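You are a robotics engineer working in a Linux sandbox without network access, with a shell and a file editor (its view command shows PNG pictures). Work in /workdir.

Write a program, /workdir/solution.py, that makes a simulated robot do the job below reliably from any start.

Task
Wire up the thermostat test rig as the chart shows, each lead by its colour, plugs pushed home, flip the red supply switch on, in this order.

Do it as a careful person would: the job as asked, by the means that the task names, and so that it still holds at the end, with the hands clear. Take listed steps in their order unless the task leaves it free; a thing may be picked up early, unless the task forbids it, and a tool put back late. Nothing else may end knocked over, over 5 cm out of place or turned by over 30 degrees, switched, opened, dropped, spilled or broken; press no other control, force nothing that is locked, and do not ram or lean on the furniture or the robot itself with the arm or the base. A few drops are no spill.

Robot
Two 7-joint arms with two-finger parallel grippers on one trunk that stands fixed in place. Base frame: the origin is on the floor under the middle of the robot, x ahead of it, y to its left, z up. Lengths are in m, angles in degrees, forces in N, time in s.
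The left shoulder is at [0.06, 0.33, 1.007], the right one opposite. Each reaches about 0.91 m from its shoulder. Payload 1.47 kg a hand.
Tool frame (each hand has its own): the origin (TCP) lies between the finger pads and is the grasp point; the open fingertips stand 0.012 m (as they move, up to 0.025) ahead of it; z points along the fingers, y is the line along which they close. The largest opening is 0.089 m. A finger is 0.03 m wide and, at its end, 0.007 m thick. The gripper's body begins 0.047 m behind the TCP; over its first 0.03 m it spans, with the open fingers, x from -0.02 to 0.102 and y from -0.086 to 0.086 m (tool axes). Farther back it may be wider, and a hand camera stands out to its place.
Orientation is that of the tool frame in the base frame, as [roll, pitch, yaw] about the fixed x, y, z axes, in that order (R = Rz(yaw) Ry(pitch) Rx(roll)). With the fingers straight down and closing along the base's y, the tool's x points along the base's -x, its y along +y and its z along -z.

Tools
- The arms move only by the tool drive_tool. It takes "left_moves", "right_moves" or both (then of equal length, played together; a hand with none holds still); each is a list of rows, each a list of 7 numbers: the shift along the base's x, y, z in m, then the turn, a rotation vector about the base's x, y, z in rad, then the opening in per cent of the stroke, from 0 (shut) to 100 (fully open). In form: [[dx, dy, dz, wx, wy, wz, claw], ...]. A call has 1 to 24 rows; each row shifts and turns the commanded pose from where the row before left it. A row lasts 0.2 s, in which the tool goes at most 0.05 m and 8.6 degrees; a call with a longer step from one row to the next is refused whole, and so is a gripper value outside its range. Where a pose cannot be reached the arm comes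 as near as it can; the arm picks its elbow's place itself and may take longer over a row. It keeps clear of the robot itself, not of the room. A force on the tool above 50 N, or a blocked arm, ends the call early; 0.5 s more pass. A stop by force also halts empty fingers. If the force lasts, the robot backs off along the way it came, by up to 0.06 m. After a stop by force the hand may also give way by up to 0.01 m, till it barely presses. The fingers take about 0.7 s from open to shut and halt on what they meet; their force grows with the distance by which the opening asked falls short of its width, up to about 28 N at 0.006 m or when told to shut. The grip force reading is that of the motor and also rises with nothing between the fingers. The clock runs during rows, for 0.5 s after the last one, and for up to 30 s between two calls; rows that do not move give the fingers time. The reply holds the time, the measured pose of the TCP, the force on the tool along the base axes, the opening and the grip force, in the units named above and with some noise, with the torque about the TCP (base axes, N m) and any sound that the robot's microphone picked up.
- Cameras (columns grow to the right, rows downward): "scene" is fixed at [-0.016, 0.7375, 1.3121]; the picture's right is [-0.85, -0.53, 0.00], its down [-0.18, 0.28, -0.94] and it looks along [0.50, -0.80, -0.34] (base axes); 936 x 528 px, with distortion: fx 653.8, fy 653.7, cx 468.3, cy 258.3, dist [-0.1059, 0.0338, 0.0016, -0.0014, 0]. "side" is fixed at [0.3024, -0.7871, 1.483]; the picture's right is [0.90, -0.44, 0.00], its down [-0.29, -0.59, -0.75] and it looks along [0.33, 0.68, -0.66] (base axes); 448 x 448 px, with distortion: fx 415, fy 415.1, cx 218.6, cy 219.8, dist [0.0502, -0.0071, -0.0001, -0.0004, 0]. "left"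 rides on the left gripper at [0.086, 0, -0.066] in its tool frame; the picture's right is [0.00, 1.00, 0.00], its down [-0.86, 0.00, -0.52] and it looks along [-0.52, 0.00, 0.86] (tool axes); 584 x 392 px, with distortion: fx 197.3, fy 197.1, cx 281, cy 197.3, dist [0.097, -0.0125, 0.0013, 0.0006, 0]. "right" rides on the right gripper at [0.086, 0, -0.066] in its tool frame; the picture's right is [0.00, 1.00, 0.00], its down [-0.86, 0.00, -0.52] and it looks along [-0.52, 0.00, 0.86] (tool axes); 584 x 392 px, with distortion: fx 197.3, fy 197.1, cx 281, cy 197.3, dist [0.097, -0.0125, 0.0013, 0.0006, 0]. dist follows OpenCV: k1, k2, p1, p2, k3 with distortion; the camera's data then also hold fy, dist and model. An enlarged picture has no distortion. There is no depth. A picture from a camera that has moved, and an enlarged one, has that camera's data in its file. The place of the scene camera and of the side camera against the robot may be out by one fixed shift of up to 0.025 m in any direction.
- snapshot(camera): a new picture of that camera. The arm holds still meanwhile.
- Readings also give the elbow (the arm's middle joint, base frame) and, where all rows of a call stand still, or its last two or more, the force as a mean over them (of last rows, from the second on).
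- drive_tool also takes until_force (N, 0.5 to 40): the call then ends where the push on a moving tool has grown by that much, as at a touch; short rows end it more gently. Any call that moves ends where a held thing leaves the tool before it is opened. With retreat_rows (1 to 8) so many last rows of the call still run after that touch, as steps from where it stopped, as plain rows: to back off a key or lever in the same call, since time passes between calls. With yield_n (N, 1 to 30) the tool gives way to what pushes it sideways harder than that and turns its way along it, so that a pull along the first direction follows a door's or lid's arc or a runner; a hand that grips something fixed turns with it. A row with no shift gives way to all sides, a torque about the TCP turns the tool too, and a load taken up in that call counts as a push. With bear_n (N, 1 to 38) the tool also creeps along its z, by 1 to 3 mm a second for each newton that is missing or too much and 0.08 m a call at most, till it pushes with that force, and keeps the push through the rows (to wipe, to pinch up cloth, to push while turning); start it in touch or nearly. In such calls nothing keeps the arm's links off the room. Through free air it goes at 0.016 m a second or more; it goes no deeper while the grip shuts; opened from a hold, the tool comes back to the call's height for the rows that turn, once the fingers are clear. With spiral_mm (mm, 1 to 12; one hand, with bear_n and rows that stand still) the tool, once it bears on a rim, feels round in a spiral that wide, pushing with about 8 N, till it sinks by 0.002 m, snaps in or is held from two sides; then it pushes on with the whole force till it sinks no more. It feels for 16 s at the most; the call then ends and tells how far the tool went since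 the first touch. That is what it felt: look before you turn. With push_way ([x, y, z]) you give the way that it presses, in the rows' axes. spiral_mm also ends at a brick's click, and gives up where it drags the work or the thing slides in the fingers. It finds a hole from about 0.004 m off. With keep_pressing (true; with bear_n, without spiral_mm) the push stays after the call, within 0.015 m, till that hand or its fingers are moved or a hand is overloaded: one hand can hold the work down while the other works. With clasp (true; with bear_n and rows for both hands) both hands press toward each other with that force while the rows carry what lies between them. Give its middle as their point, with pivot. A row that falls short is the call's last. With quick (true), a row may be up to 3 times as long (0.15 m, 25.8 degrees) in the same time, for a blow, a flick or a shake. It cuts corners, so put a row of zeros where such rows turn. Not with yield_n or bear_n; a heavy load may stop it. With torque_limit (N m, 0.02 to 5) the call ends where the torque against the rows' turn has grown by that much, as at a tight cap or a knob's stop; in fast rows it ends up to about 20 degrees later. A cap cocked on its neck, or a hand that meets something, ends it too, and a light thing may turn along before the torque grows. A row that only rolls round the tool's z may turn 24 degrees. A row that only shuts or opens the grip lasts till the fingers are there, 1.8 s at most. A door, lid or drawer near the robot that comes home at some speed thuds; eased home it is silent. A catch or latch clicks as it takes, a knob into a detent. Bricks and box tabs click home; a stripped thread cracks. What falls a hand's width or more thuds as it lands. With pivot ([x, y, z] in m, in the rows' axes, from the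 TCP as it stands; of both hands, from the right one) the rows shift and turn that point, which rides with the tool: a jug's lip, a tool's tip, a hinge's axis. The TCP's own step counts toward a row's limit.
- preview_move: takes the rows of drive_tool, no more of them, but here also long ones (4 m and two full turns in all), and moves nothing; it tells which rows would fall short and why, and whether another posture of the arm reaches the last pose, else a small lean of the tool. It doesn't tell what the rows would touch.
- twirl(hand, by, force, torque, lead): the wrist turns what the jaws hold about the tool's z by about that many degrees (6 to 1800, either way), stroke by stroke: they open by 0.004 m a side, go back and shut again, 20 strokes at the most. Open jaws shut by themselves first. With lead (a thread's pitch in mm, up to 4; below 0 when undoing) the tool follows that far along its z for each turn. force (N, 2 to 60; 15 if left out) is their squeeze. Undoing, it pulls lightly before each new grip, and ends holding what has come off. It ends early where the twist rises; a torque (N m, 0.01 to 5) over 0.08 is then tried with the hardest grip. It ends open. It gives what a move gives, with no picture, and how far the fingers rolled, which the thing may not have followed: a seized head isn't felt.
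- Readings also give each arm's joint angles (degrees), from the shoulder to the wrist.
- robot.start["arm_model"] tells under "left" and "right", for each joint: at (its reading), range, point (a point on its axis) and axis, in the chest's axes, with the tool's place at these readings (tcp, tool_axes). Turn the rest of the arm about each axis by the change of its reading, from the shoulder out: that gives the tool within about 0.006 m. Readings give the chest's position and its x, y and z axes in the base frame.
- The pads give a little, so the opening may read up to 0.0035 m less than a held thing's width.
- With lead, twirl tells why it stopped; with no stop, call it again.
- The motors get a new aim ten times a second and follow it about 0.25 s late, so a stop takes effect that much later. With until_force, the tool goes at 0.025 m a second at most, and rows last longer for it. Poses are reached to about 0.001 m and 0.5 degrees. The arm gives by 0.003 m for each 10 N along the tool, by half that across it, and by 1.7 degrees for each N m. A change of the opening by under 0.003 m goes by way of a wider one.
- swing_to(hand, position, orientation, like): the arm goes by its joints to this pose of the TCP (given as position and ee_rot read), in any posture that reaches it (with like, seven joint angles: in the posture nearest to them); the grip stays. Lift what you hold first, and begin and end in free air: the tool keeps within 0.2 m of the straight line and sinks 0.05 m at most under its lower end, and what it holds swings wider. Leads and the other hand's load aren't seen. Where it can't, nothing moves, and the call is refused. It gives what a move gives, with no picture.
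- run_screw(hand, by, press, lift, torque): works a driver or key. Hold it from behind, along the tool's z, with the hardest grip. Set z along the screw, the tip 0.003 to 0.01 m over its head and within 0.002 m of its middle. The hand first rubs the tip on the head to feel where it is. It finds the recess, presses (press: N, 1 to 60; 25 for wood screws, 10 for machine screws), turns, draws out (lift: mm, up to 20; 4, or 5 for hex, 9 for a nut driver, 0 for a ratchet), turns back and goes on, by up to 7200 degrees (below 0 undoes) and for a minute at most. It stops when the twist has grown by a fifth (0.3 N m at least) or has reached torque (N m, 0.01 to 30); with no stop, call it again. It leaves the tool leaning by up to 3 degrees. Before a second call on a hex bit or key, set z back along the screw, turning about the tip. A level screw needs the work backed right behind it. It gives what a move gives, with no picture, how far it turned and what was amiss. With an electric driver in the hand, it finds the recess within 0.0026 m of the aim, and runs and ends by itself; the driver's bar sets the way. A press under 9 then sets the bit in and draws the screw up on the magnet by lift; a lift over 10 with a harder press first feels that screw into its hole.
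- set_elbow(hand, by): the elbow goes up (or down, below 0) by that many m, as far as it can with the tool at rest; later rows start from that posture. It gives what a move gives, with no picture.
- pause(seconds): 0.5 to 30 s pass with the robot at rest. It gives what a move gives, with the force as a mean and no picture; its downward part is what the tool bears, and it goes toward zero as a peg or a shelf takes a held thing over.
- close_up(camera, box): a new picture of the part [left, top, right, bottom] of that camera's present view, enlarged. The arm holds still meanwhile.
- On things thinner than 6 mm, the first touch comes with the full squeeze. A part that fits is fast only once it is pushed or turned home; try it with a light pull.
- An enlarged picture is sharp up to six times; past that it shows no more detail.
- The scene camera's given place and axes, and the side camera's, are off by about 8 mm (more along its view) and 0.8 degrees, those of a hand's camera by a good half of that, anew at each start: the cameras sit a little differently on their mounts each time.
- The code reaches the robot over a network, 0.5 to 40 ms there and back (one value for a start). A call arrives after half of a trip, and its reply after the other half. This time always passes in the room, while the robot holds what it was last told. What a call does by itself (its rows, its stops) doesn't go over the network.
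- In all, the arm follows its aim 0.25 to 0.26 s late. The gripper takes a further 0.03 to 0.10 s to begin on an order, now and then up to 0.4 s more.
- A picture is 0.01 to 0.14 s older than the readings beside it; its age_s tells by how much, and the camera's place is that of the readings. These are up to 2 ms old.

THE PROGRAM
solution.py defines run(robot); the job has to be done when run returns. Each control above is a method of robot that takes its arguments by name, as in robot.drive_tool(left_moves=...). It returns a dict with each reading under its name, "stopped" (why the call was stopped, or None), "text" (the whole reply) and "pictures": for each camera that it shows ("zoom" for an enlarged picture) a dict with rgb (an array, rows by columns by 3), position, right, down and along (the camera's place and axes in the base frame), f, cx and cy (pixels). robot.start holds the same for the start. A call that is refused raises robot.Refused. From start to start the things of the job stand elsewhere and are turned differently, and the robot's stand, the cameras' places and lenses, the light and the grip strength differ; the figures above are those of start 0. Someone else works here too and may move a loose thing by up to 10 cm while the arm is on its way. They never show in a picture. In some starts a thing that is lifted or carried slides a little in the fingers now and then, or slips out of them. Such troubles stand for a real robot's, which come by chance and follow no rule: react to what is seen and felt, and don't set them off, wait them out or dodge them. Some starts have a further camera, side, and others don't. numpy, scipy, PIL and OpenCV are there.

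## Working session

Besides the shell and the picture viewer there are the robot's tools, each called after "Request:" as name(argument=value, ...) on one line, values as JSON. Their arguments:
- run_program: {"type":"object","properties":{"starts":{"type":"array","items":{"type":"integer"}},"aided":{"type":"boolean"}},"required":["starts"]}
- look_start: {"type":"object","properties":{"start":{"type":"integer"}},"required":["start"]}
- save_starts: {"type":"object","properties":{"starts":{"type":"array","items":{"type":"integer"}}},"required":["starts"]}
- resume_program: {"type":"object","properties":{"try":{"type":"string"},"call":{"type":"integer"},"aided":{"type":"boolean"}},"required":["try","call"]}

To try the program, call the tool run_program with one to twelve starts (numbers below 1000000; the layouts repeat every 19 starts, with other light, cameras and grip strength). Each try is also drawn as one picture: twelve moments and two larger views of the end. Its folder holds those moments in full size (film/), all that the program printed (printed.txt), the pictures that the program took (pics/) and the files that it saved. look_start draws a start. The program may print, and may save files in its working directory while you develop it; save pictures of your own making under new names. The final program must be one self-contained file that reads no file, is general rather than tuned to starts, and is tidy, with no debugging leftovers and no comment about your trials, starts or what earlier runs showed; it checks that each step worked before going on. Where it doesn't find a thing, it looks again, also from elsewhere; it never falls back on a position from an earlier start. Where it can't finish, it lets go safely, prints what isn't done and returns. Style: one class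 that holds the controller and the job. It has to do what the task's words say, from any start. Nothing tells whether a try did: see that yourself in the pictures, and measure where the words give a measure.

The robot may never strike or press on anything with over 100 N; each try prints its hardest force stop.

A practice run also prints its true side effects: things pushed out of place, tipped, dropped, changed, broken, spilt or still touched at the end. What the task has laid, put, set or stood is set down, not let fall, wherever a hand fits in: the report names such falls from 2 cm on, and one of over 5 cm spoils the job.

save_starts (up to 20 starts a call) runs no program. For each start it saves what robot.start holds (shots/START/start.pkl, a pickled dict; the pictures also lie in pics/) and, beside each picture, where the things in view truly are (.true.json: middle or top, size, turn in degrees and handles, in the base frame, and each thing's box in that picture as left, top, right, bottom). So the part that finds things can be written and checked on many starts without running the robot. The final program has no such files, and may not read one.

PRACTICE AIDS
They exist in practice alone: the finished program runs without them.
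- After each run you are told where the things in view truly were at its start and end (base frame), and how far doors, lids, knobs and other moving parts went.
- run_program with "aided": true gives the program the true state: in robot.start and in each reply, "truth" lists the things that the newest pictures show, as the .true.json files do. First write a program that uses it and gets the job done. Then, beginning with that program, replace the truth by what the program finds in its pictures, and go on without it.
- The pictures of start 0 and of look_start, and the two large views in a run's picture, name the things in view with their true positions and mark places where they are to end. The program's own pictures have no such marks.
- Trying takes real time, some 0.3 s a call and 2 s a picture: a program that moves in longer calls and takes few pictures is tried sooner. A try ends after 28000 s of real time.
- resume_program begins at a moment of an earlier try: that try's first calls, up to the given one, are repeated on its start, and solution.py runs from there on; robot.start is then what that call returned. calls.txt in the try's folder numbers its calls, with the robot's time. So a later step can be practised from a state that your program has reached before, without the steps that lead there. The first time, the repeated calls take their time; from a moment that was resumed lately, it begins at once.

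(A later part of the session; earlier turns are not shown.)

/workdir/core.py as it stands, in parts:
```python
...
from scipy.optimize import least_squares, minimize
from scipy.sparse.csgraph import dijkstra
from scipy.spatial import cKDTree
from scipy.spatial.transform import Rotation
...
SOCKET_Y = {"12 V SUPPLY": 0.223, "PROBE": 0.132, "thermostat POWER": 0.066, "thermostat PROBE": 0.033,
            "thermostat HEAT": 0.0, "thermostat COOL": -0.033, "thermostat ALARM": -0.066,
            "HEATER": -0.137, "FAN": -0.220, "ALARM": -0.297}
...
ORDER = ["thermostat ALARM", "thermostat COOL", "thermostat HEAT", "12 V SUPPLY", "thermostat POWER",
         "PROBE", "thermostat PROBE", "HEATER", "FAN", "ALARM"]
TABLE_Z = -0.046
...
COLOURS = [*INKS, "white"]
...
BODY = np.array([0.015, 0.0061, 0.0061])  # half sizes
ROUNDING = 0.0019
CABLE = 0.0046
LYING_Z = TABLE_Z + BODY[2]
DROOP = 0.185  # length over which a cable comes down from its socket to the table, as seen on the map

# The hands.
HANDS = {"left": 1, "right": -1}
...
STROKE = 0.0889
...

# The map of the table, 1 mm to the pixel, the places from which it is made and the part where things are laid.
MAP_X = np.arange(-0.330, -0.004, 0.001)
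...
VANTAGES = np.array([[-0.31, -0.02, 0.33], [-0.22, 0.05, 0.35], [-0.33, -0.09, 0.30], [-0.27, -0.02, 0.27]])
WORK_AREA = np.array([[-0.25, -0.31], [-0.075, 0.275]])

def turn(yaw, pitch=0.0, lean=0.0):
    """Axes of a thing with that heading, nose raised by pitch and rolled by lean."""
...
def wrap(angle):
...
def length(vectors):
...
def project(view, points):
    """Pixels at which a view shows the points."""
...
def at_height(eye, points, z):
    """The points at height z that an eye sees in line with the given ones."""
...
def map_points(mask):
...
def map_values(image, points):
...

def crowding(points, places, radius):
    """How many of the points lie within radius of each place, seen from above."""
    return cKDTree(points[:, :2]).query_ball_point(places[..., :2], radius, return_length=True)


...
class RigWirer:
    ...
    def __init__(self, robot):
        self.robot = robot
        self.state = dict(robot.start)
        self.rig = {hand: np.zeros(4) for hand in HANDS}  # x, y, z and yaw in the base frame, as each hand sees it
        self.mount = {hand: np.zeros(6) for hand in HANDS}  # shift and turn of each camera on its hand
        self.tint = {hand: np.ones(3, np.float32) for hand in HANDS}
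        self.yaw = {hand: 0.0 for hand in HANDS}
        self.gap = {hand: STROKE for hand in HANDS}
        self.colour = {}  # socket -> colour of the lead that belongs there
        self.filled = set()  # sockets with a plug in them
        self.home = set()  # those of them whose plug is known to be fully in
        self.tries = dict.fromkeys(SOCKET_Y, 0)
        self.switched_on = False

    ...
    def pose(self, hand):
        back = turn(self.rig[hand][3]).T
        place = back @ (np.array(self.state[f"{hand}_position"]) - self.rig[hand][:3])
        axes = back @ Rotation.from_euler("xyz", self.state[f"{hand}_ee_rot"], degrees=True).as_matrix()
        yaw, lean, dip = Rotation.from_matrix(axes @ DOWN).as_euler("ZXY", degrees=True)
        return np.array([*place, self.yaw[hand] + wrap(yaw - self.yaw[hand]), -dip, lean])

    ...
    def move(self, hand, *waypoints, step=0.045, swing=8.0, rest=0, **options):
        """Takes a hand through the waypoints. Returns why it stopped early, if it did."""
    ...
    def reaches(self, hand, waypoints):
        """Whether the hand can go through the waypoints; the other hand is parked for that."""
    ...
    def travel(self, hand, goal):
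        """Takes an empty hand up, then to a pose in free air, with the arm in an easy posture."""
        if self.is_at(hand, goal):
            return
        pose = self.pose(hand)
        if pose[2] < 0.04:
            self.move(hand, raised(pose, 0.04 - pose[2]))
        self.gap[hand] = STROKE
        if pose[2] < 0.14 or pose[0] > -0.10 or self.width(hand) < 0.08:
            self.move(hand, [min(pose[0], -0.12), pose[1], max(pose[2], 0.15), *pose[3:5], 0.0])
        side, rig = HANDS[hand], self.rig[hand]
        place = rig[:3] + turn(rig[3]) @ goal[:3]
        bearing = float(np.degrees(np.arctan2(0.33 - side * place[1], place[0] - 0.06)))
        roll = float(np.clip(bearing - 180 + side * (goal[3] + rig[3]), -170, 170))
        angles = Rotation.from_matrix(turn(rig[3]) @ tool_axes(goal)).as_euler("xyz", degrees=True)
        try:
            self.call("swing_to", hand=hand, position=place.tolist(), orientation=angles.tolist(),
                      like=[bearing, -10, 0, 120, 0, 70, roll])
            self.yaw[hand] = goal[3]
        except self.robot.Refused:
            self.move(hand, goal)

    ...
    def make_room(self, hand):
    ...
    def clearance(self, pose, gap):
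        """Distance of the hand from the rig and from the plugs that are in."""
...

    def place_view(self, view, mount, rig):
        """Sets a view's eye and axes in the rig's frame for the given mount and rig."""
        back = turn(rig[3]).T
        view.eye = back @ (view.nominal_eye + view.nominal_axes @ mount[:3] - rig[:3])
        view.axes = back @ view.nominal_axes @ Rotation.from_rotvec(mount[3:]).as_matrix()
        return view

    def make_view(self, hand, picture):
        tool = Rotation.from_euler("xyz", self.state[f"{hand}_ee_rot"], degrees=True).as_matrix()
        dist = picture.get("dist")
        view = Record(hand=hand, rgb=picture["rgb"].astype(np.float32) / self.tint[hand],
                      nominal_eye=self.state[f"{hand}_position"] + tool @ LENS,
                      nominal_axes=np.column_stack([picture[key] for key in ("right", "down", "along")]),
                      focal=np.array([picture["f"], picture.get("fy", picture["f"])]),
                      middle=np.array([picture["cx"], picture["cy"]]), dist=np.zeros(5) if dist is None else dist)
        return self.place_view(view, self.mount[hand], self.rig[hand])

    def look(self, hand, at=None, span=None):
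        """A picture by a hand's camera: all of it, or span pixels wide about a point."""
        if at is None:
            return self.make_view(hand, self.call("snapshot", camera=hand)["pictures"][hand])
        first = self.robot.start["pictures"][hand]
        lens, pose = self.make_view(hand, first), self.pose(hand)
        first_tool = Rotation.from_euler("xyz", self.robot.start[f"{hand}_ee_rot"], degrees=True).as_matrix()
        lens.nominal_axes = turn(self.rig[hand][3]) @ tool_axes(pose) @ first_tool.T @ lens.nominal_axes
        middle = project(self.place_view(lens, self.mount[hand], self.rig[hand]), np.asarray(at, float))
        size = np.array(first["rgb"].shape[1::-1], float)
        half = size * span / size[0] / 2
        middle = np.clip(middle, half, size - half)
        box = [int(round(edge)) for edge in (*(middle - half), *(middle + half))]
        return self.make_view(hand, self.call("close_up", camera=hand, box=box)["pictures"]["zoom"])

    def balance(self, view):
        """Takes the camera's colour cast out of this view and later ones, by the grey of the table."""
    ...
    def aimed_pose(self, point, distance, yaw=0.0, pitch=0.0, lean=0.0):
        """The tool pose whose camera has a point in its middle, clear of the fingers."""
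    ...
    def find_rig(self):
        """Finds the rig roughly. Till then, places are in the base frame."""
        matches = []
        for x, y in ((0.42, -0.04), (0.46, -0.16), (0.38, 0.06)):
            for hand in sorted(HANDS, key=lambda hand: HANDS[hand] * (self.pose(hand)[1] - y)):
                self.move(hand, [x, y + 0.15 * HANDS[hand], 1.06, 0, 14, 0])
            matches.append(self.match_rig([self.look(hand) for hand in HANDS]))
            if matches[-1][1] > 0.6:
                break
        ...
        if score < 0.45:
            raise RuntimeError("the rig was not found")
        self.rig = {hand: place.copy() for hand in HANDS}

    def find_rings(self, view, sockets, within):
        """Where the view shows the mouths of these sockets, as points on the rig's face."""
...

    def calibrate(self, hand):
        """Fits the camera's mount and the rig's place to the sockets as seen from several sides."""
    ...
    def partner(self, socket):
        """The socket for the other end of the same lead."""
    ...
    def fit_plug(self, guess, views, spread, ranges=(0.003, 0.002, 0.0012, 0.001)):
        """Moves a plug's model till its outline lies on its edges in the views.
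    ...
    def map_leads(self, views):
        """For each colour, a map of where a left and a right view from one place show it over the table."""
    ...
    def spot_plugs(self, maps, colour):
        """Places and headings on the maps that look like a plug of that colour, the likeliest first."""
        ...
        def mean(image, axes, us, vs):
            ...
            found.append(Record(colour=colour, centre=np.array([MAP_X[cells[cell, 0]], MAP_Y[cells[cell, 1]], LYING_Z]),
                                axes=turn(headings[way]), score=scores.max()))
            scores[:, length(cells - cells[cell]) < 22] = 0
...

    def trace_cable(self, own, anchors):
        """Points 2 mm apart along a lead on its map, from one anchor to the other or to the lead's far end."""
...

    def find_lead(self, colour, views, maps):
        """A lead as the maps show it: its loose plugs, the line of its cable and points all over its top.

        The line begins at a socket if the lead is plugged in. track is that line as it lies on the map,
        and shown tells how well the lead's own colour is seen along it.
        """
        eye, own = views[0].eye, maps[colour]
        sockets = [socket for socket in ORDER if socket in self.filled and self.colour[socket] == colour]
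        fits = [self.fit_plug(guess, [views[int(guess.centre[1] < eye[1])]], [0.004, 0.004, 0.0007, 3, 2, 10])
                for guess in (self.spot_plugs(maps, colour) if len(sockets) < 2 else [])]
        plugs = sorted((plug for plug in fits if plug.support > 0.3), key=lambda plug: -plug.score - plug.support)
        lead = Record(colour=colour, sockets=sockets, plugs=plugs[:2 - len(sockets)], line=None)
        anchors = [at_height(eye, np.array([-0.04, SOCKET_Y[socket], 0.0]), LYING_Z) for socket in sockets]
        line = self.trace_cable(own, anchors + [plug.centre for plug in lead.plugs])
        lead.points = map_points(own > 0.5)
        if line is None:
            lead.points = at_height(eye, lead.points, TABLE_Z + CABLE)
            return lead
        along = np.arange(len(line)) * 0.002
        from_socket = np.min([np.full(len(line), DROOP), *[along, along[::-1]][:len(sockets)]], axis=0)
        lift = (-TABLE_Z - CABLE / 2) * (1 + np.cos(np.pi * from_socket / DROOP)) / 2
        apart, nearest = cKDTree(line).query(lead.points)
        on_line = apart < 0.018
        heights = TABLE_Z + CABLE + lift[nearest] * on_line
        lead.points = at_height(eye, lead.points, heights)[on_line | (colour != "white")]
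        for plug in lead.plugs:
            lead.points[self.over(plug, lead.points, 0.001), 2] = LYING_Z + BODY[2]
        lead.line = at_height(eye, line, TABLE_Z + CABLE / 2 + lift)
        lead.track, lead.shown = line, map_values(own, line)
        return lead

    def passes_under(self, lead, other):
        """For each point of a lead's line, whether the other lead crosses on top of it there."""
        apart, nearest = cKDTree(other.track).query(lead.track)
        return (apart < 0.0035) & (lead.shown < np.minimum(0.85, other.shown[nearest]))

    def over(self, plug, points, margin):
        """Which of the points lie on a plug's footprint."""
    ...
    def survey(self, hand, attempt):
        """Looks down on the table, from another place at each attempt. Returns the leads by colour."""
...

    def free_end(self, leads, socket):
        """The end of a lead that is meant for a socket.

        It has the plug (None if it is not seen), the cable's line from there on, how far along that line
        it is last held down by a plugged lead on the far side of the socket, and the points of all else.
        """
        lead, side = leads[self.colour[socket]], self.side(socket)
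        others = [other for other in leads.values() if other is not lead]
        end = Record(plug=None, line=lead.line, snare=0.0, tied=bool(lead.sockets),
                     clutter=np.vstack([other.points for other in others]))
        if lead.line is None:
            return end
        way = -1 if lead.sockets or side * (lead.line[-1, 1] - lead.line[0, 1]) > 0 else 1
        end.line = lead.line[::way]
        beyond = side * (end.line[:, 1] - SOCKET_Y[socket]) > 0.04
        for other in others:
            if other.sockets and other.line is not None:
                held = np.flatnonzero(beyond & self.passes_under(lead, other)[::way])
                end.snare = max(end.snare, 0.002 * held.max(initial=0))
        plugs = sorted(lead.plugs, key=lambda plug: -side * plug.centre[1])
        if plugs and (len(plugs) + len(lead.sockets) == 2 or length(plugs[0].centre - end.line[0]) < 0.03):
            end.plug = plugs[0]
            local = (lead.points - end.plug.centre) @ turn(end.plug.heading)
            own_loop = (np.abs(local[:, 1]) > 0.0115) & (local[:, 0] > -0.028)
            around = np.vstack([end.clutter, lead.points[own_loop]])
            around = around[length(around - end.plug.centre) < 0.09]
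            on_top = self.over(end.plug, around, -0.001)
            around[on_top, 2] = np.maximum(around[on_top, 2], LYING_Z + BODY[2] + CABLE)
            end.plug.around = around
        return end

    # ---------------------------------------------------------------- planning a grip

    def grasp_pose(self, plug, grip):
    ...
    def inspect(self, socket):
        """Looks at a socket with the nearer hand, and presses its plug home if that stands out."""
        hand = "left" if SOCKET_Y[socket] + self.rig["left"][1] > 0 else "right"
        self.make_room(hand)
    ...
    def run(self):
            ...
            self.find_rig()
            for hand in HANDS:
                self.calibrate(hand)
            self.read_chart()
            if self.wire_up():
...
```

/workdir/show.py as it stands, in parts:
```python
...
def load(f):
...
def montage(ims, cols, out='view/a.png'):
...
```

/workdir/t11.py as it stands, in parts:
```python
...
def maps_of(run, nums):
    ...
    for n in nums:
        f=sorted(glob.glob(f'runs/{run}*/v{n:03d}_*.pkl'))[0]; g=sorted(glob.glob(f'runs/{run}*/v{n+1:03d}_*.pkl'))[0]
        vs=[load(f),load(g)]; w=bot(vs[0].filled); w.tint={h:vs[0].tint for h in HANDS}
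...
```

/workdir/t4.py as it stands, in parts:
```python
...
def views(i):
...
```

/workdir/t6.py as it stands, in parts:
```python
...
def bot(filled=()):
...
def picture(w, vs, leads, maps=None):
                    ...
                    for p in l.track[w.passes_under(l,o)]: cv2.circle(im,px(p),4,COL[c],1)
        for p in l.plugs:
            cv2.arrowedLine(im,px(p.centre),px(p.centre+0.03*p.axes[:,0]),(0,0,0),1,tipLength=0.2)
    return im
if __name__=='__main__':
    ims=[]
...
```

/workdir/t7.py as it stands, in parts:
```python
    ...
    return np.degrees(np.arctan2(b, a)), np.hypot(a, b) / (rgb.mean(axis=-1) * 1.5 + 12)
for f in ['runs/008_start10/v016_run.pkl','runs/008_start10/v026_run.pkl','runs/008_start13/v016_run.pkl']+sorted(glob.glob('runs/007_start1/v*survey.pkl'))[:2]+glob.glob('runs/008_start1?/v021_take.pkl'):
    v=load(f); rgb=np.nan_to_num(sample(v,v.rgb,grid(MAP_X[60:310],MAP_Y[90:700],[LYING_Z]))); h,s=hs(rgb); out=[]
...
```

View /workdir/view/a.png

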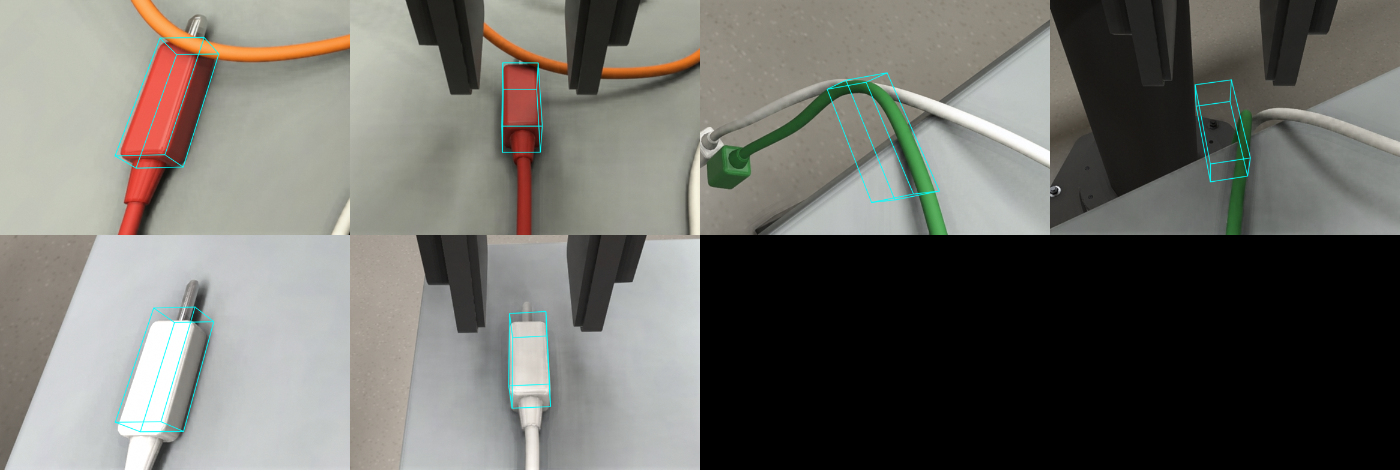

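```bash
cd /workdir && python3 - <<'E'
import re
s=open('core.py').read()
def rep(a,b,n=1):
    global s
    assert s.count(a)>=1,a
    assert n==0 or s.count(a)==n,(a,s.count(a))
    s=s.replace(a,b)
def method(name,new):
    global s
    m=re.search(r'    def '+name+r'\(.*?(?=\n    def |\n    # -----|\n\ndef run)',s,re.S); assert m,name
    s=s[:m.start()]+new.strip('\n')+'\n'+s[m.end():]

# ---- one rig pose for both hands
rep("        self.rig = {hand: np.zeros(4) for hand in HANDS}  # x, y, z and yaw in the base frame, as each hand sees it\n",
    "        self.rig = np.zeros(4)  # x, y, z and yaw in the base frame\n")
rep("        self.rig = {hand: place.copy() for hand in HANDS}\n","        self.rig = place\n")
method('place_view','''
    def place_view(self, view):
        """Sets a view's eye and axes in the rig's frame."""
        back, mount = turn(self.rig[3]).T, self.mount[view.hand]
        view.eye = back @ (view.nominal_eye + view.nominal_axes @ mount[:3] - self.rig[:3])
        view.axes = back @ view.nominal_axes @ Rotation.from_rotvec(mount[3:]).as_matrix()
        return view
''')
rep("self.place_view(view, self.mount[hand], self.rig[hand])","self.place_view(view)")
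rep("self.place_view(lens, self.mount[hand], self.rig[hand])","self.place_view(lens)")
method('calibrate','''
    def socket_views(self, hand):
        """Views of the row of sockets by a hand's camera, from one side after another."""
        side = HANDS[hand]
        target = np.array([0.0, np.clip(-self.rig[1], 0.075, 0.17) if hand == "left" else -0.04, 0.0])
        self.make_room(hand)
        self.travel(hand, np.array([-0.14, target[1], 0.16, 10.0 * side, 10.0, 0.0]))
        stances = [(0.22, 5, 15, 0), (0.19, 45, 22, 0), (0.19, 0, 28, 0), (0.20, 5, 2, 0), (0.20, 25, 12, 20),
                   (0.20, -15, 18, -15), (0.24, 20, 20, 0), (0.24, 0, 10, 0), (0.21, 25, 30, 0), (0.21, -10, 30, 10)]
        for distance, yaw, pitch, lean in stances:
            poses = (self.aimed_pose(target, distance, side * yaw, pitch + more, side * lean) for more in (0, 8, 16))
            pose = next((pose for pose in poses if self.clearance(pose, STROKE) > 0.025 and pose[2] > 0.06
                         and self.reaches(hand, [pose])), None)
            if pose is not None:
                self.move(hand, pose, rest=1)
                yield self.balance(self.look(hand, target, 300))

    def calibrate(self):
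        """Fits the cameras' mounts and the rig's place to the sockets as both hands see them."""
        rough, values, sightings = self.rig, np.zeros(16), []
        prior = np.array(([0.006] * 3 + [0.008] * 3) * 2 + [0.02] * 3 + [3.0])

        def errors(values):
            self.mount, self.rig = dict(zip(HANDS, values[:12].reshape(2, 6))), rough + values[12:]
            misses = [(project(self.place_view(view), sockets) - pixels).ravel() / view.focal[0] / 0.0006
                      for view, sockets, pixels in sightings]
            return np.concatenate(misses + [values / prior])

        for hand in HANDS:
            count = 0
            for view in self.socket_views(hand):
                rings = self.find_rings(view, SOCKET_Y, 0.007 if count > 1 else 0.016)
                if len(rings) >= 3:
                    count += 1
                    sightings.append((view, np.array([[0, SOCKET_Y[socket], 0] for socket in rings]),
                                      project(view, np.array(list(rings.values())))))
                    values = least_squares(errors, values, loss="soft_l1", x_scale=prior).x
                    misfit = np.median(np.abs(errors(values)))
                if count == 6:
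                    break
            if count < 3 or misfit > 3:
                raise RuntimeError(f"the {hand} camera did not find the sockets")
''')
s=s.replace('self.rig[hand]','self.rig').replace('self.rig["left"]','self.rig')
rep("        side, rig = HANDS[hand], self.rig\n","        side, rig = HANDS[hand], self.rig\n")
rep("            for hand in HANDS:\n                self.calibrate(hand)\n","            self.calibrate()\n")

# ---- tracing
rep("CABLE = 0.0046\n","CABLE = 0.0046\nLEAD = 0.444  # from the centre of one plug to that of the other\nSEATED = 0.0025  # a plug that seems to stand out by more than this is not home\n")
rep("WORK_AREA = np.array([[-0.25, -0.31], [-0.075, 0.275]])","TABLE = np.array([[-0.275, -0.38], [0.0, 0.305]])\nWORK_AREA = np.array([[-0.22, -0.31], [-0.075, 0.265]])")
rep("# The map of the table, 1 mm to the pixel, the places from which it is made and the part where things are laid.",
    "# The map of the table, 1 mm to the pixel, the places from which it is made, the table's corners and those of\n# the part where things are laid.")
method('trace_cable','''
    def trace_cable(self, maps, colour, start, goals):
        """Follows a lead over the maps for its whole length, keeping the likeliest courses at each step.

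        The start and each of the goals at which it may end have a centre, a heading out of the lead and the
        length of lead beyond them. Returns points 2 mm apart, and the goal that was reached or None.
        """
        step, bends = 0.006, np.radians([0, -6, 6, -14, 14, -25, 25, -40, 40, -60, 60])
        hidden = np.max([maps[other] for other in COLOURS if other != colour], axis=0)
        doubt = 1 - cv2.GaussianBlur(np.maximum(maps[colour], 0.55 * hidden), (0, 0), 1.0)
        angles = np.radians(start.heading + 180) + np.linspace(-0.5, 0.5, 5).repeat(5)
        paths = (start.centre[:2] + np.tile(np.linspace(-0.004, 0.004, 5), 5)[:, None]
                 * turn(start.heading)[:2, 1])[:, None]
        costs, endings = np.zeros(len(paths)), []
        for run in start.beyond + np.arange(step, LEAD + 0.04, step):
            parents = np.arange(len(paths)).repeat(len(bends))
            angles = (angles[:, None] + bends).ravel()
            strides = step * np.column_stack([np.cos(angles), np.sin(angles)])
            tips = paths[parents, -1] + strides
            misfit = (map_values(doubt, tips) + map_values(doubt, tips - strides / 2)) / 2
            misfit = np.where(outside(tips, TABLE) > 0, np.minimum(misfit, 0.35), misfit)
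            costs = (costs[:, None] + 1.2 * bends ** 2).ravel() + misfit
            order = np.argsort(costs)
            cells = np.column_stack([tips / 0.003, angles % (2 * np.pi) / 0.25]).round() @ [1e6, 1e2, 1]
            kept = order[np.sort(np.unique(cells[order], return_index=True)[1])[:500]]
            paths, angles = np.concatenate([paths[parents[kept]], tips[kept, None]], axis=1), angles[kept]
            costs = costs[kept] + 0.7 * (length(paths[:, :-4] - paths[:, -1:]) < 0.004).any(axis=1)
            if abs(run - LEAD) <= step / 2:
                endings.append((costs.min() + 9, paths[costs.argmin()], None))
            for goal in goals:
                total = (costs + ((run + goal.beyond - LEAD) / 0.035) ** 2
                         + (length(paths[:, -1] - goal.centre[:2]) / 0.005) ** 2
                         + (wrap(np.degrees(angles) - goal.heading) / 35) ** 2)
                endings.append((total.min(), paths[total.argmin()], goal))
        _, path, goal = min(endings, key=lambda ending: ending[0])
        marks = np.arange(0, len(path) - 1, 0.002 / step)
        line = np.column_stack([np.interp(marks, np.arange(len(path)), values) for values in path.T])
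        line = gaussian_filter1d(line, 2.0, axis=0, mode="nearest")
        return np.column_stack([line, np.full(len(line), LYING_Z)]), goal
''')
method('find_lead','''
    def find_lead(self, colour, views, maps):
        """A lead as the maps show it: the line of its cable, the loose plugs at its ends and points all over its top.

        The line begins at a socket if the lead is plugged in. track is that line as it lies on the map,
        and shown tells how well the lead's own colour is seen along it.
        """
        eye, own = views[0].eye, maps[colour]
        sockets = [socket for socket in ORDER if socket in self.filled and self.colour[socket] == colour]
        boots = [Record(centre=at_height(eye, np.array([-0.045, SOCKET_Y[socket], 0.0]), LYING_Z), heading=0.0,
                        beyond=0.03) for socket in sockets]
        fits = [self.fit_plug(guess, [views[int(guess.centre[1] < eye[1])]], [0.004, 0.004, 0.0007, 3, 2, 10])
                for guess in (self.spot_plugs(maps, colour) if len(sockets) < 2 else [])]
        plugs = [plug for plug in fits if plug.support > 0.3 and not outside(plug.centre, TABLE) > 0.02
                 and all(length(plug.centre - boot.centre) > 0.025 for boot in boots)]
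        plugs.sort(key=lambda plug: -plug.score - plug.support)
        lead = Record(colour=colour, sockets=sockets, plugs=[None, None], line=None, points=map_points(own > 0.5))
        if not boots + plugs:
            lead.points = at_height(eye, lead.points, TABLE_Z + CABLE)
            return lead
        start, *goals = boots + plugs
        line, goal = self.trace_cable(maps, colour, start, goals)
        goal = goal or next((plug for plug in plugs if plug is not start and plug.support > 0.7), None)
        lead.plugs = [None if sockets else start, goal if len(sockets) < 2 else None]
        along = np.arange(len(line)) * 0.002
        from_socket = np.min([np.full(len(line), DROOP), *[along, along[::-1]][:len(sockets)]], axis=0)
        lift = (-TABLE_Z - CABLE / 2) * (1 + np.cos(np.pi * from_socket / DROOP)) / 2
        apart, nearest = cKDTree(line).query(lead.points)
        on_line = apart < 0.018
        heights = TABLE_Z + CABLE + lift[nearest] * on_line
        lead.points = at_height(eye, lead.points, heights)[on_line | (colour != "white")]
        for plug in filter(None, lead.plugs):
            lead.points[self.over(plug, lead.points, 0.001), 2] = LYING_Z + BODY[2]
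        lead.line = at_height(eye, line, TABLE_Z + CABLE / 2 + lift)
        lead.track, lead.shown = line, map_values(own, line)
        return lead
''')
rep("axes=turn(headings[way]), score=scores.max()))","axes=turn(headings[way]), score=scores.max(), beyond=0.0))")
rep('''def crowding(''','''def outside(points, area):
    """How far the points lie outside an area, seen from above."""
    return length(points[..., :2] - np.clip(points[..., :2], *area))


def crowding(''')
rep("from scipy.sparse.csgraph import dijkstra\n","")
method('free_end','''
    def free_end(self, leads, socket):
        """The end of a lead that is meant for a socket.

        It has the plug (None if it is not seen), the cable's line from there on and the points of all else.
        snare tells how far along that line it is last held down by a plugged lead on the far side of the
        socket; uppermost are the sockets of loose ends that lie across it there.
        """
        lead, side = leads[self.colour[socket]], self.side(socket)
        others = [other for other in leads.values() if other is not lead]
        end = Record(socket=socket, plug=None, line=lead.line, snare=0.0, uppermost=[], tied=bool(lead.sockets),
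                     clutter=np.vstack([other.points for other in others]))
        if lead.line is None:
            return end
        way = -1 if lead.sockets or side * (lead.line[-1, 1] - lead.line[0, 1]) > 0 else 1
        end.line, end.shown, end.plug = lead.line[::way], lead.shown[::way], lead.plugs[::way][0]
        beyond = side * (end.line[:, 1] - SOCKET_Y[socket]) > 0.04
        for other in others:
            if other.sockets:
                held = np.flatnonzero(beyond & self.passes_under(lead, other)[::way])
                end.snare = max(end.snare, 0.002 * held.max(initial=0))
                if other.plugs[1] and (length(end.line[held] - other.plugs[1].centre) < 0.12).any():
                    end.uppermost.append(self.partner(other.sockets[0]))
        if end.plug:
            local = (lead.points - end.plug.centre) @ turn(end.plug.heading)
            own_loop = (np.abs(local[:, 1]) > 0.0115) & (local[:, 0] > -0.028)
            around = np.vstack([end.clutter, lead.points[own_loop]])
            around = around[length(around - end.plug.centre) < 0.09]
            on_top = self.over(end.plug, around, -0.001)
            around[on_top, 2] = np.maximum(around[on_top, 2], LYING_Z + BODY[2] + CABLE)
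            end.plug.around = around
        return end
''')
open('core.py','w').write(s)
E
sed -i 's/for p in l.plugs:/for p in filter(None,l.plugs):/' t6.py
cat > t12.py <<'E'
# re-run the lead finder on all saved surveys of some runs
import sys, os
from t6 import *
from multiprocessing import Pool
def pairs(run):
    for d in sorted(glob.glob(f'runs/{run}*')):
        fs=sorted(glob.glob(d+'/v*survey.pkl'))
        yield from zip(fs[::2],fs[1::2])
def one(fg):
    vs=[load(f) for f in fg]; w=bot(vs[0].filled); t=time.time()
    maps=w.map_leads(vs); leads={c:w.find_lead(c,vs,maps) for c in COLOURS}
    tag=fg[0].split('/')[1]+' '+vs[0].tag[:4]
    im=picture(w,vs,leads); cv2.putText(im,tag,(4,14),0,0.5,(0,0,0),1); cv2.imwrite('view/m_'+tag.replace(' ','_')+'.png',im)
    odd=[]
    for c,l in leads.items():
        if l.line is None: odd.append(c+' none'); continue
        n=sum(p is not None for p in l.plugs)+len(l.sockets)
        far=l.plugs[1] is not None and length(l.plugs[1].centre-l.track[-1])>0.015
        if n<2 or far or (l.shown<0.4).mean()>0.2: odd.append(f'{c} ends {n} far {far} L{2*len(l.line)} unseen {(l.shown<0.4).mean():.2f}')
    return tag,odd,time.time()-t
if __name__=='__main__':
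    P=[p for r in sys.argv[2:] for p in list(pairs(r))[:int(sys.argv[1])]]
    with Pool(2) as pool: R=pool.map(one,P)
    print(len(R),'surveys, mean time',np.mean([r[2] for r in R]))
    for tag,odd,t in R:
        if odd: print(tag,odd)
E
time python3 t12.py 18 009_start0 009_start2 009_start5 009_start10 009_start13
```

```text
73 surveys, mean time 2.8173730961263996
009_start0 v024 ['green ends 2 far True L414 unseen 0.98', 'blue ends 2 far True L444 unseen 0.57']
009_start0 v030 ['green ends 2 far True L414 unseen 0.98', 'blue ends 2 far True L414 unseen 0.98']
009_start0 v036 ['orange ends 2 far True L414 unseen 0.98', 'green ends 2 far True L414 unseen 0.98', 'blue ends 2 far True L414 unseen 0.97']
009_start0 v042 ['red ends 2 far True L414 unseen 0.97', 'orange ends 2 far True L414 unseen 0.96', 'green ends 2 far True L414 unseen 0.98', 'blue ends 2 far True L414 unseen 0.98']
009_start0 v044 ['red ends 2 far True L414 unseen 0.95', 'orange ends 2 far True L414 unseen 0.93', 'blue ends 2 far True L414 unseen 0.94']
009_start0 v046 ['red ends 1 far False L414 unseen 0.98', 'orange ends 2 far True L414 unseen 1.00', 'green ends 2 far True L414 unseen 0.98', 'blue ends 2 far True L414 unseen 0.98', 'white ends 1 far False L444 unseen 0.72']
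009_start0 v052 ['red ends 2 far False L414 unseen 0.98', 'orange ends 2 far True L414 unseen 0.98', 'green ends 2 far True L414 unseen 0.98', 'blue ends 2 far True L414 unseen 0.98', 'white ends 2 far True L444 unseen 0.72']
009_start0 v058 ['red ends 2 far False L414 unseen 0.97', 'orange ends 2 far True L414 unseen 0.97', 'green ends 2 far True L414 unseen 0.98', 'blue ends 2 far True L414 unseen 0.98', 'white ends 2 far True L414 unseen 0.98']
009_start0 v064 ['red ends 2 far False L414 unseen 0.96', 'orange ends 2 far True L414 unseen 0.96', 'green ends 2 far True L414 unseen 0.98', 'blue ends 2 far True L414 unseen 0.98', 'white ends 2 far False L414 unseen 0.98']
009_start0 v070 ['red ends 2 far False L414 unseen 0.97', 'orange ends 2 far False L414 unseen 0.96', 'green ends 2 far True L414 unseen 0.98', 'blue ends 2 far True L414 unseen 0.98', 'white ends 2 far False L414 unseen 0.98']
009_start0 v080 ['red ends 2 far False L414 unseen 0.96', 'orange ends 2 far False L414 unseen 0.96', 'green ends 2 far True L414 unseen 0.98', 'blue ends 2 far False L414 unseen 0.98', 'white ends 2 far False L414 unseen 0.98']
009_start2 v023 ['green ends 2 far True L414 unseen 0.98', 'blue ends 2 far True L444 unseen 0.57']
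009_start2 v029 ['green ends 2 far True L414 unseen 0.98', 'blue ends 2 far True L414 unseen 0.98']
009_start2 v035 ['orange ends 2 far True L414 unseen 0.97', 'green ends 2 far True L414 unseen 0.98', 'blue ends 2 far True L414 unseen 0.98']
009_start2 v041 ['red ends 2 far True L414 unseen 0.97', 'orange ends 2 far True L414 unseen 0.99', 'green ends 2 far True L414 unseen 0.98', 'blue ends 2 far True L414 unseen 0.99']
009_start2 v043 ['red ends 2 far True L414 unseen 0.94', 'orange ends 2 far True L414 unseen 0.94', 'blue ends 2 far True L414 unseen 0.94', 'white ends 1 far False L444 unseen 0.13']
009_start2 v045 ['red ends 2 far True L414 unseen 0.98', 'orange ends 2 far True L414 unseen 0.98', 'green ends 2 far True L414 unseen 0.98', 'blue ends 2 far True L414 unseen 0.99']
009_start2 v047 ['red ends 2 far True L414 unseen 0.98', 'orange ends 2 far True L414 unseen 0.97', 'green ends 2 far True L414 unseen 0.98', 'blue ends 2 far True L414 unseen 0.98', 'white ends 1 far False L444 unseen 0.85']
009_start2 v053 ['red ends 2 far False L414 unseen 0.97', 'orange ends 2 far True L414 unseen 0.98', 'green ends 2 far True L414 unseen 0.98', 'blue ends 2 far True L414 unseen 0.98', 'white ends 2 far True L444 unseen 0.97']
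009_start2 v059 ['red ends 2 far False L414 unseen 0.98', 'orange ends 2 far True L414 unseen 0.99', 'green ends 2 far True L414 unseen 0.98', 'blue ends 2 far True L414 unseen 0.98', 'white ends 2 far True L414 unseen 0.98']
009_start2 v061 ['orange ends 2 far True L414 unseen 0.94', 'green ends 2 far True L414 unseen 0.33', 'blue ends 2 far True L414 unseen 0.94']
009_start2 v063 ['red ends 2 far False L414 unseen 0.98', 'orange ends 2 far True L414 unseen 0.98', 'green ends 2 far True L414 unseen 0.98', 'blue ends 2 far True L414 unseen 0.99', 'white ends 2 far True L414 unseen 0.99']
009_start2 v065 ['red ends 2 far False L414 unseen 0.98', 'orange ends 2 far True L414 unseen 0.97', 'green ends 1 far False L414 unseen 0.98', 'blue ends 2 far True L414 unseen 0.98', 'white ends 1 far False L414 unseen 0.98']
009_start2 v068 ['red ends 2 far False L414 unseen 0.98', 'orange ends 2 far True L414 unseen 0.99', 'green ends 1 far False L414 unseen 0.98', 'blue ends 2 far True L414 unseen 0.98', 'white ends 1 far False L414 unseen 0.99']
009_start2 v070 ['red ends 2 far False L414 unseen 0.94', 'orange ends 2 far True L414 unseen 0.94', 'green ends 1 far False L414 unseen 0.39', 'blue ends 2 far True L414 unseen 0.94', 'white ends 1 far False L414 unseen 0.42']
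009_start2 v072 ['red ends 2 far False L414 unseen 0.98', 'orange ends 2 far True L414 unseen 0.98', 'green ends 1 far False L414 unseen 0.98', 'blue ends 2 far True L414 unseen 0.98', 'white ends 1 far False L414 unseen 0.99']
009_start2 v074 ['red ends 2 far False L414 unseen 0.98', 'orange ends 2 far True L414 unseen 0.97', 'green ends 1 far False L414 unseen 0.98', 'blue ends 2 far True L414 unseen 0.98', 'white ends 1 far False L414 unseen 0.98']
009_start2 v077 ['red ends 2 far False L414 unseen 0.98', 'orange ends 2 far True L414 unseen 0.98', 'green ends 1 far False L414 unseen 0.98', 'blue ends 2 far True L414 unseen 0.98', 'white ends 1 far False L414 unseen 0.98']
009_start5 v022 ['green ends 2 far True L414 unseen 0.98']
009_start5 v028 ['red ends 2 far True L444 unseen 0.96', 'green ends 2 far True L414 unseen 0.98', 'blue ends 2 far True L414 unseen 0.98']
009_start5 v034 ['red ends 2 far True L444 unseen 0.43', 'orange ends 2 far True L414 unseen 0.98', 'green ends 2 far True L414 unseen 0.98', 'blue ends 2 far True L414 unseen 0.98']
009_start5 v038 ['green ends 2 far True L414 unseen 0.75', 'blue ends 2 far True L414 unseen 0.90']
009_start5 v054 ['red ends 2 far True L414 unseen 0.96', 'orange ends 2 far True L414 unseen 0.96', 'green ends 2 far True L414 unseen 0.96', 'blue ends 2 far True L414 unseen 0.96']
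009_start5 v056 ['red ends 2 far True L414 unseen 0.94', 'orange ends 2 far True L414 unseen 0.93', 'green ends 2 far True L414 unseen 0.94', 'blue ends 2 far True L414 unseen 0.93']
009_start5 v058 ['red ends 2 far True L414 unseen 0.98', 'orange ends 2 far True L414 unseen 0.97', 'green ends 2 far True L414 unseen 0.97', 'blue ends 2 far True L414 unseen 0.97']
009_start5 v062 ['red ends 2 far True L414 unseen 0.96', 'orange ends 2 far True L414 unseen 0.96', 'green ends 2 far True L414 unseen 0.96', 'blue ends 2 far True L414 unseen 0.96']
009_start5 v066 ['red ends 2 far True L414 unseen 0.96', 'orange ends 2 far True L414 unseen 0.96', 'green ends 2 far True L414 unseen 0.96', 'blue ends 2 far True L414 unseen 0.96']
009_start5 v068 ['red ends 2 far True L414 unseen 0.93', 'orange ends 2 far True L414 unseen 0.93', 'green ends 2 far True L414 unseen 0.94', 'blue ends 2 far True L414 unseen 0.93', 'white ends 2 far True L444 unseen 0.97']
009_start5 v072 ['red ends 2 far True L414 unseen 0.98', 'orange ends 2 far True L414 unseen 0.97', 'green ends 2 far True L414 unseen 0.97', 'blue ends 2 far True L414 unseen 0.97']
009_start5 v076 ['red ends 2 far True L414 unseen 0.96', 'orange ends 2 far True L414 unseen 0.97', 'green ends 2 far True L414 unseen 0.96', 'blue ends 2 far True L414 unseen 0.97']
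009_start5 v080 ['red ends 2 far True L414 unseen 0.98', 'orange ends 2 far True L414 unseen 0.98', 'green ends 1 far False L414 unseen 0.96', 'blue ends 2 far True L414 unseen 0.98']
009_start5 v084 ['orange ends 2 far True L414 unseen 0.98', 'green ends 2 far True L414 unseen 0.46']
009_start5 v090 ['red ends 2 far True L414 unseen 0.95', 'orange ends 2 far True L414 unseen 0.96', 'green ends 2 far True L414 unseen 0.96', 'blue ends 2 far True L414 unseen 0.96', 'white ends 2 far True L414 unseen 0.96']
009_start5 v094 ['red ends 2 far True L414 unseen 0.93', 'orange ends 2 far True L414 unseen 0.93', 'green ends 2 far True L414 unseen 0.94', 'blue ends 2 far True L414 unseen 0.93', 'white ends 2 far True L414 unseen 0.93']
009_start5 v098 ['red ends 2 far True L414 unseen 0.98', 'orange ends 2 far True L414 unseen 0.97', 'green ends 2 far True L414 unseen 0.97', 'blue ends 2 far True L414 unseen 0.97', 'white ends 2 far True L414 unseen 0.97']
009_start10 v016 ['white ends 2 far True L444 unseen 0.96']
009_start10 v022 ['green ends 2 far True L414 unseen 0.98', 'white ends 2 far True L444 unseen 0.55']
009_start10 v028 ['green ends 2 far True L414 unseen 0.98', 'blue ends 2 far True L414 unseen 0.97', 'white ends 2 far True L444 unseen 0.95']
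009_start10 v034 ['orange ends 2 far True L414 unseen 1.00', 'green ends 2 far True L414 unseen 0.98', 'blue ends 2 far True L414 unseen 0.97', 'white ends 2 far True L444 unseen 0.70']
009_start10 v040 ['red ends 2 far True L414 unseen 0.98', 'orange ends 2 far True L414 unseen 0.98', 'green ends 2 far True L414 unseen 0.98', 'blue ends 2 far True L414 unseen 0.98', 'white ends 2 far True L444 unseen 0.94']
009_start10 v042 ['red ends 2 far True L414 unseen 0.85', 'blue ends 2 far True L414 unseen 0.94']
009_start10 v048 ['red ends 2 far False L414 unseen 0.98', 'orange ends 2 far True L414 unseen 0.99', 'green ends 2 far True L414 unseen 0.98', 'blue ends 2 far True L414 unseen 0.96', 'white ends 1 far False L444 unseen 0.95']
009_start10 v054 ['red ends 2 far False L414 unseen 0.86', 'orange ends 2 far True L414 unseen 0.98', 'green ends 2 far True L414 unseen 0.98', 'blue ends 2 far True L414 unseen 0.98', 'white ends 2 far True L414 unseen 0.98']
009_start10 v060 ['red ends 2 far False L414 unseen 0.86', 'orange ends 2 far True L414 unseen 0.99', 'green ends 2 far True L414 unseen 0.98', 'blue ends 2 far True L414 unseen 0.98', 'white ends 2 far False L414 unseen 0.98']
009_start10 v066 ['red ends 2 far False L414 unseen 0.86', 'orange ends 2 far False L414 unseen 0.98', 'green ends 2 far True L414 unseen 0.98', 'blue ends 2 far True L414 unseen 0.98', 'white ends 2 far False L414 unseen 0.98']
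009_start10 v071 ['red ends 2 far False L414 unseen 0.95', 'blue ends 2 far True L414 unseen 0.94']
009_start10 v077 ['red ends 2 far False L414 unseen 0.86', 'orange ends 2 far False L414 unseen 0.98', 'green ends 2 far True L414 unseen 0.98', 'blue ends 2 far False L414 unseen 0.98', 'white ends 2 far False L414 unseen 0.98']
009_start13 v022 ['green ends 2 far True L414 unseen 0.98', 'blue ends 2 far True L444 unseen 0.66', 'white ends 2 far True L444 unseen 0.71']
009_start13 v028 ['green ends 2 far True L414 unseen 0.98', 'blue ends 2 far True L414 unseen 0.98', 'white ends 2 far True L444 unseen 0.71']
009_start13 v034 ['red ends 2 far True L444 unseen 0.66', 'orange ends 2 far True L414 unseen 0.97', 'green ends 2 far True L414 unseen 0.98', 'blue ends 2 far True L414 unseen 0.98']
009_start13 v040 ['red ends 2 far True L414 unseen 0.98', 'orange ends 2 far True L414 unseen 0.98', 'green ends 2 far True L414 unseen 0.98', 'blue ends 2 far True L414 unseen 0.98']
009_start13 v042 ['red ends 1 far False L414 unseen 0.82']
009_start13 v044 ['red ends 2 far True L414 unseen 0.84', 'orange ends 2 far True L414 unseen 0.97', 'green ends 2 far True L414 unseen 0.98', 'blue ends 2 far True L414 unseen 0.98', 'white ends 1 far False L444 unseen 0.69']
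009_start13 v050 ['red ends 2 far False L414 unseen 0.83', 'orange ends 2 far True L414 unseen 0.98', 'green ends 2 far True L414 unseen 0.98', 'blue ends 2 far True L414 unseen 0.98']
009_start13 v056 ['red ends 2 far False L414 unseen 0.84', 'orange ends 2 far True L414 unseen 0.98', 'green ends 2 far True L414 unseen 0.98', 'blue ends 2 far True L414 unseen 0.98', 'white ends 2 far True L414 unseen 0.99']
009_start13 v062 ['red ends 2 far False L414 unseen 0.83', 'orange ends 2 far True L414 unseen 0.98', 'green ends 2 far True L414 unseen 0.98', 'blue ends 2 far True L414 unseen 0.98', 'white ends 2 far False L414 unseen 0.98']
009_start13 v068 ['red ends 2 far False L414 unseen 0.83', 'orange ends 2 far False L414 unseen 0.98', 'green ends 2 far True L414 unseen 0.98', 'blue ends 2 far True L414 unseen 0.98', 'white ends 2 far False L414 unseen 0.98']
009_start13 v074 ['red ends 2 far False L414 unseen 0.98', 'orange ends 2 far False L414 unseen 0.98', 'green ends 2 far True L414 unseen 0.98', 'blue ends 2 far False L414 unseen 0.98', 'white ends 2 far False L414 unseen 0.99']
real	1m52.821s
user	3m14.870s
sys	0m10.476s
```

```bash
cd /workdir && python3 - <<'E'
s=open('core.py').read()
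s=s.replace("doubt = 1 - cv2.GaussianBlur(np.maximum(maps[colour], 0.55 * hidden), (0, 0), 1.0)","evidence = cv2.GaussianBlur(np.maximum(maps[colour], 0.55 * hidden), (0, 0), 0.8)")
s=s.replace("misfit = (map_values(doubt, tips) + map_values(doubt, tips - strides / 2)) / 2","misfit = 1 - (map_values(evidence, tips) + map_values(evidence, tips - strides / 2)) / 2")
s=s.replace("np.minimum(misfit, 0.35)","np.minimum(misfit, 0.5)")
s=s.replace("TABLE = np.array([[-0.275, -0.38], [0.0, 0.305]])","TABLE = np.array([[-0.275, -0.38], [0.5, 0.305]])")
open('core.py','w').write(s)
E
time python3 t12.py 18 009_start0 009_start2 009_start5 009_start10 009_start13 | cut -c1-180 | head -50
```

```text
73 surveys, mean time 2.9774666028480006
009_start2 v043 ['white ends 1 far False L444 unseen 0.12']
009_start2 v061 ['green ends 2 far True L414 unseen 0.32']
009_start2 v065 ['green ends 1 far False L414 unseen 0.27', 'white ends 1 far False L414 unseen 0.20']
009_start2 v068 ['green ends 1 far False L414 unseen 0.25', 'white ends 1 far False L414 unseen 0.27']
009_start2 v070 ['green ends 1 far False L414 unseen 0.39', 'white ends 1 far False L414 unseen 0.42']
009_start2 v072 ['green ends 1 far False L414 unseen 0.14', 'white ends 1 far False L414 unseen 0.20']
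009_start2 v074 ['green ends 1 far False L414 unseen 0.26', 'white ends 1 far False L414 unseen 0.28']
009_start2 v077 ['green ends 1 far False L414 unseen 0.25', 'white ends 1 far False L414 unseen 0.27']
009_start10 v060 ['white ends 2 far False L438 unseen 0.25']
real	2m1.004s
user	3m25.377s
sys	0m11.043s
```

```bash
cd /workdir && python3 - <<'E'
from t6 import *
montage([cv2.imread(f'view/m_009_start{n}.png') for n in ('2_v043','2_v061','2_v068','5_v016','5_v028','5_v058','10_v060','13_v044')],2)
E
```

```text
(no output)
```

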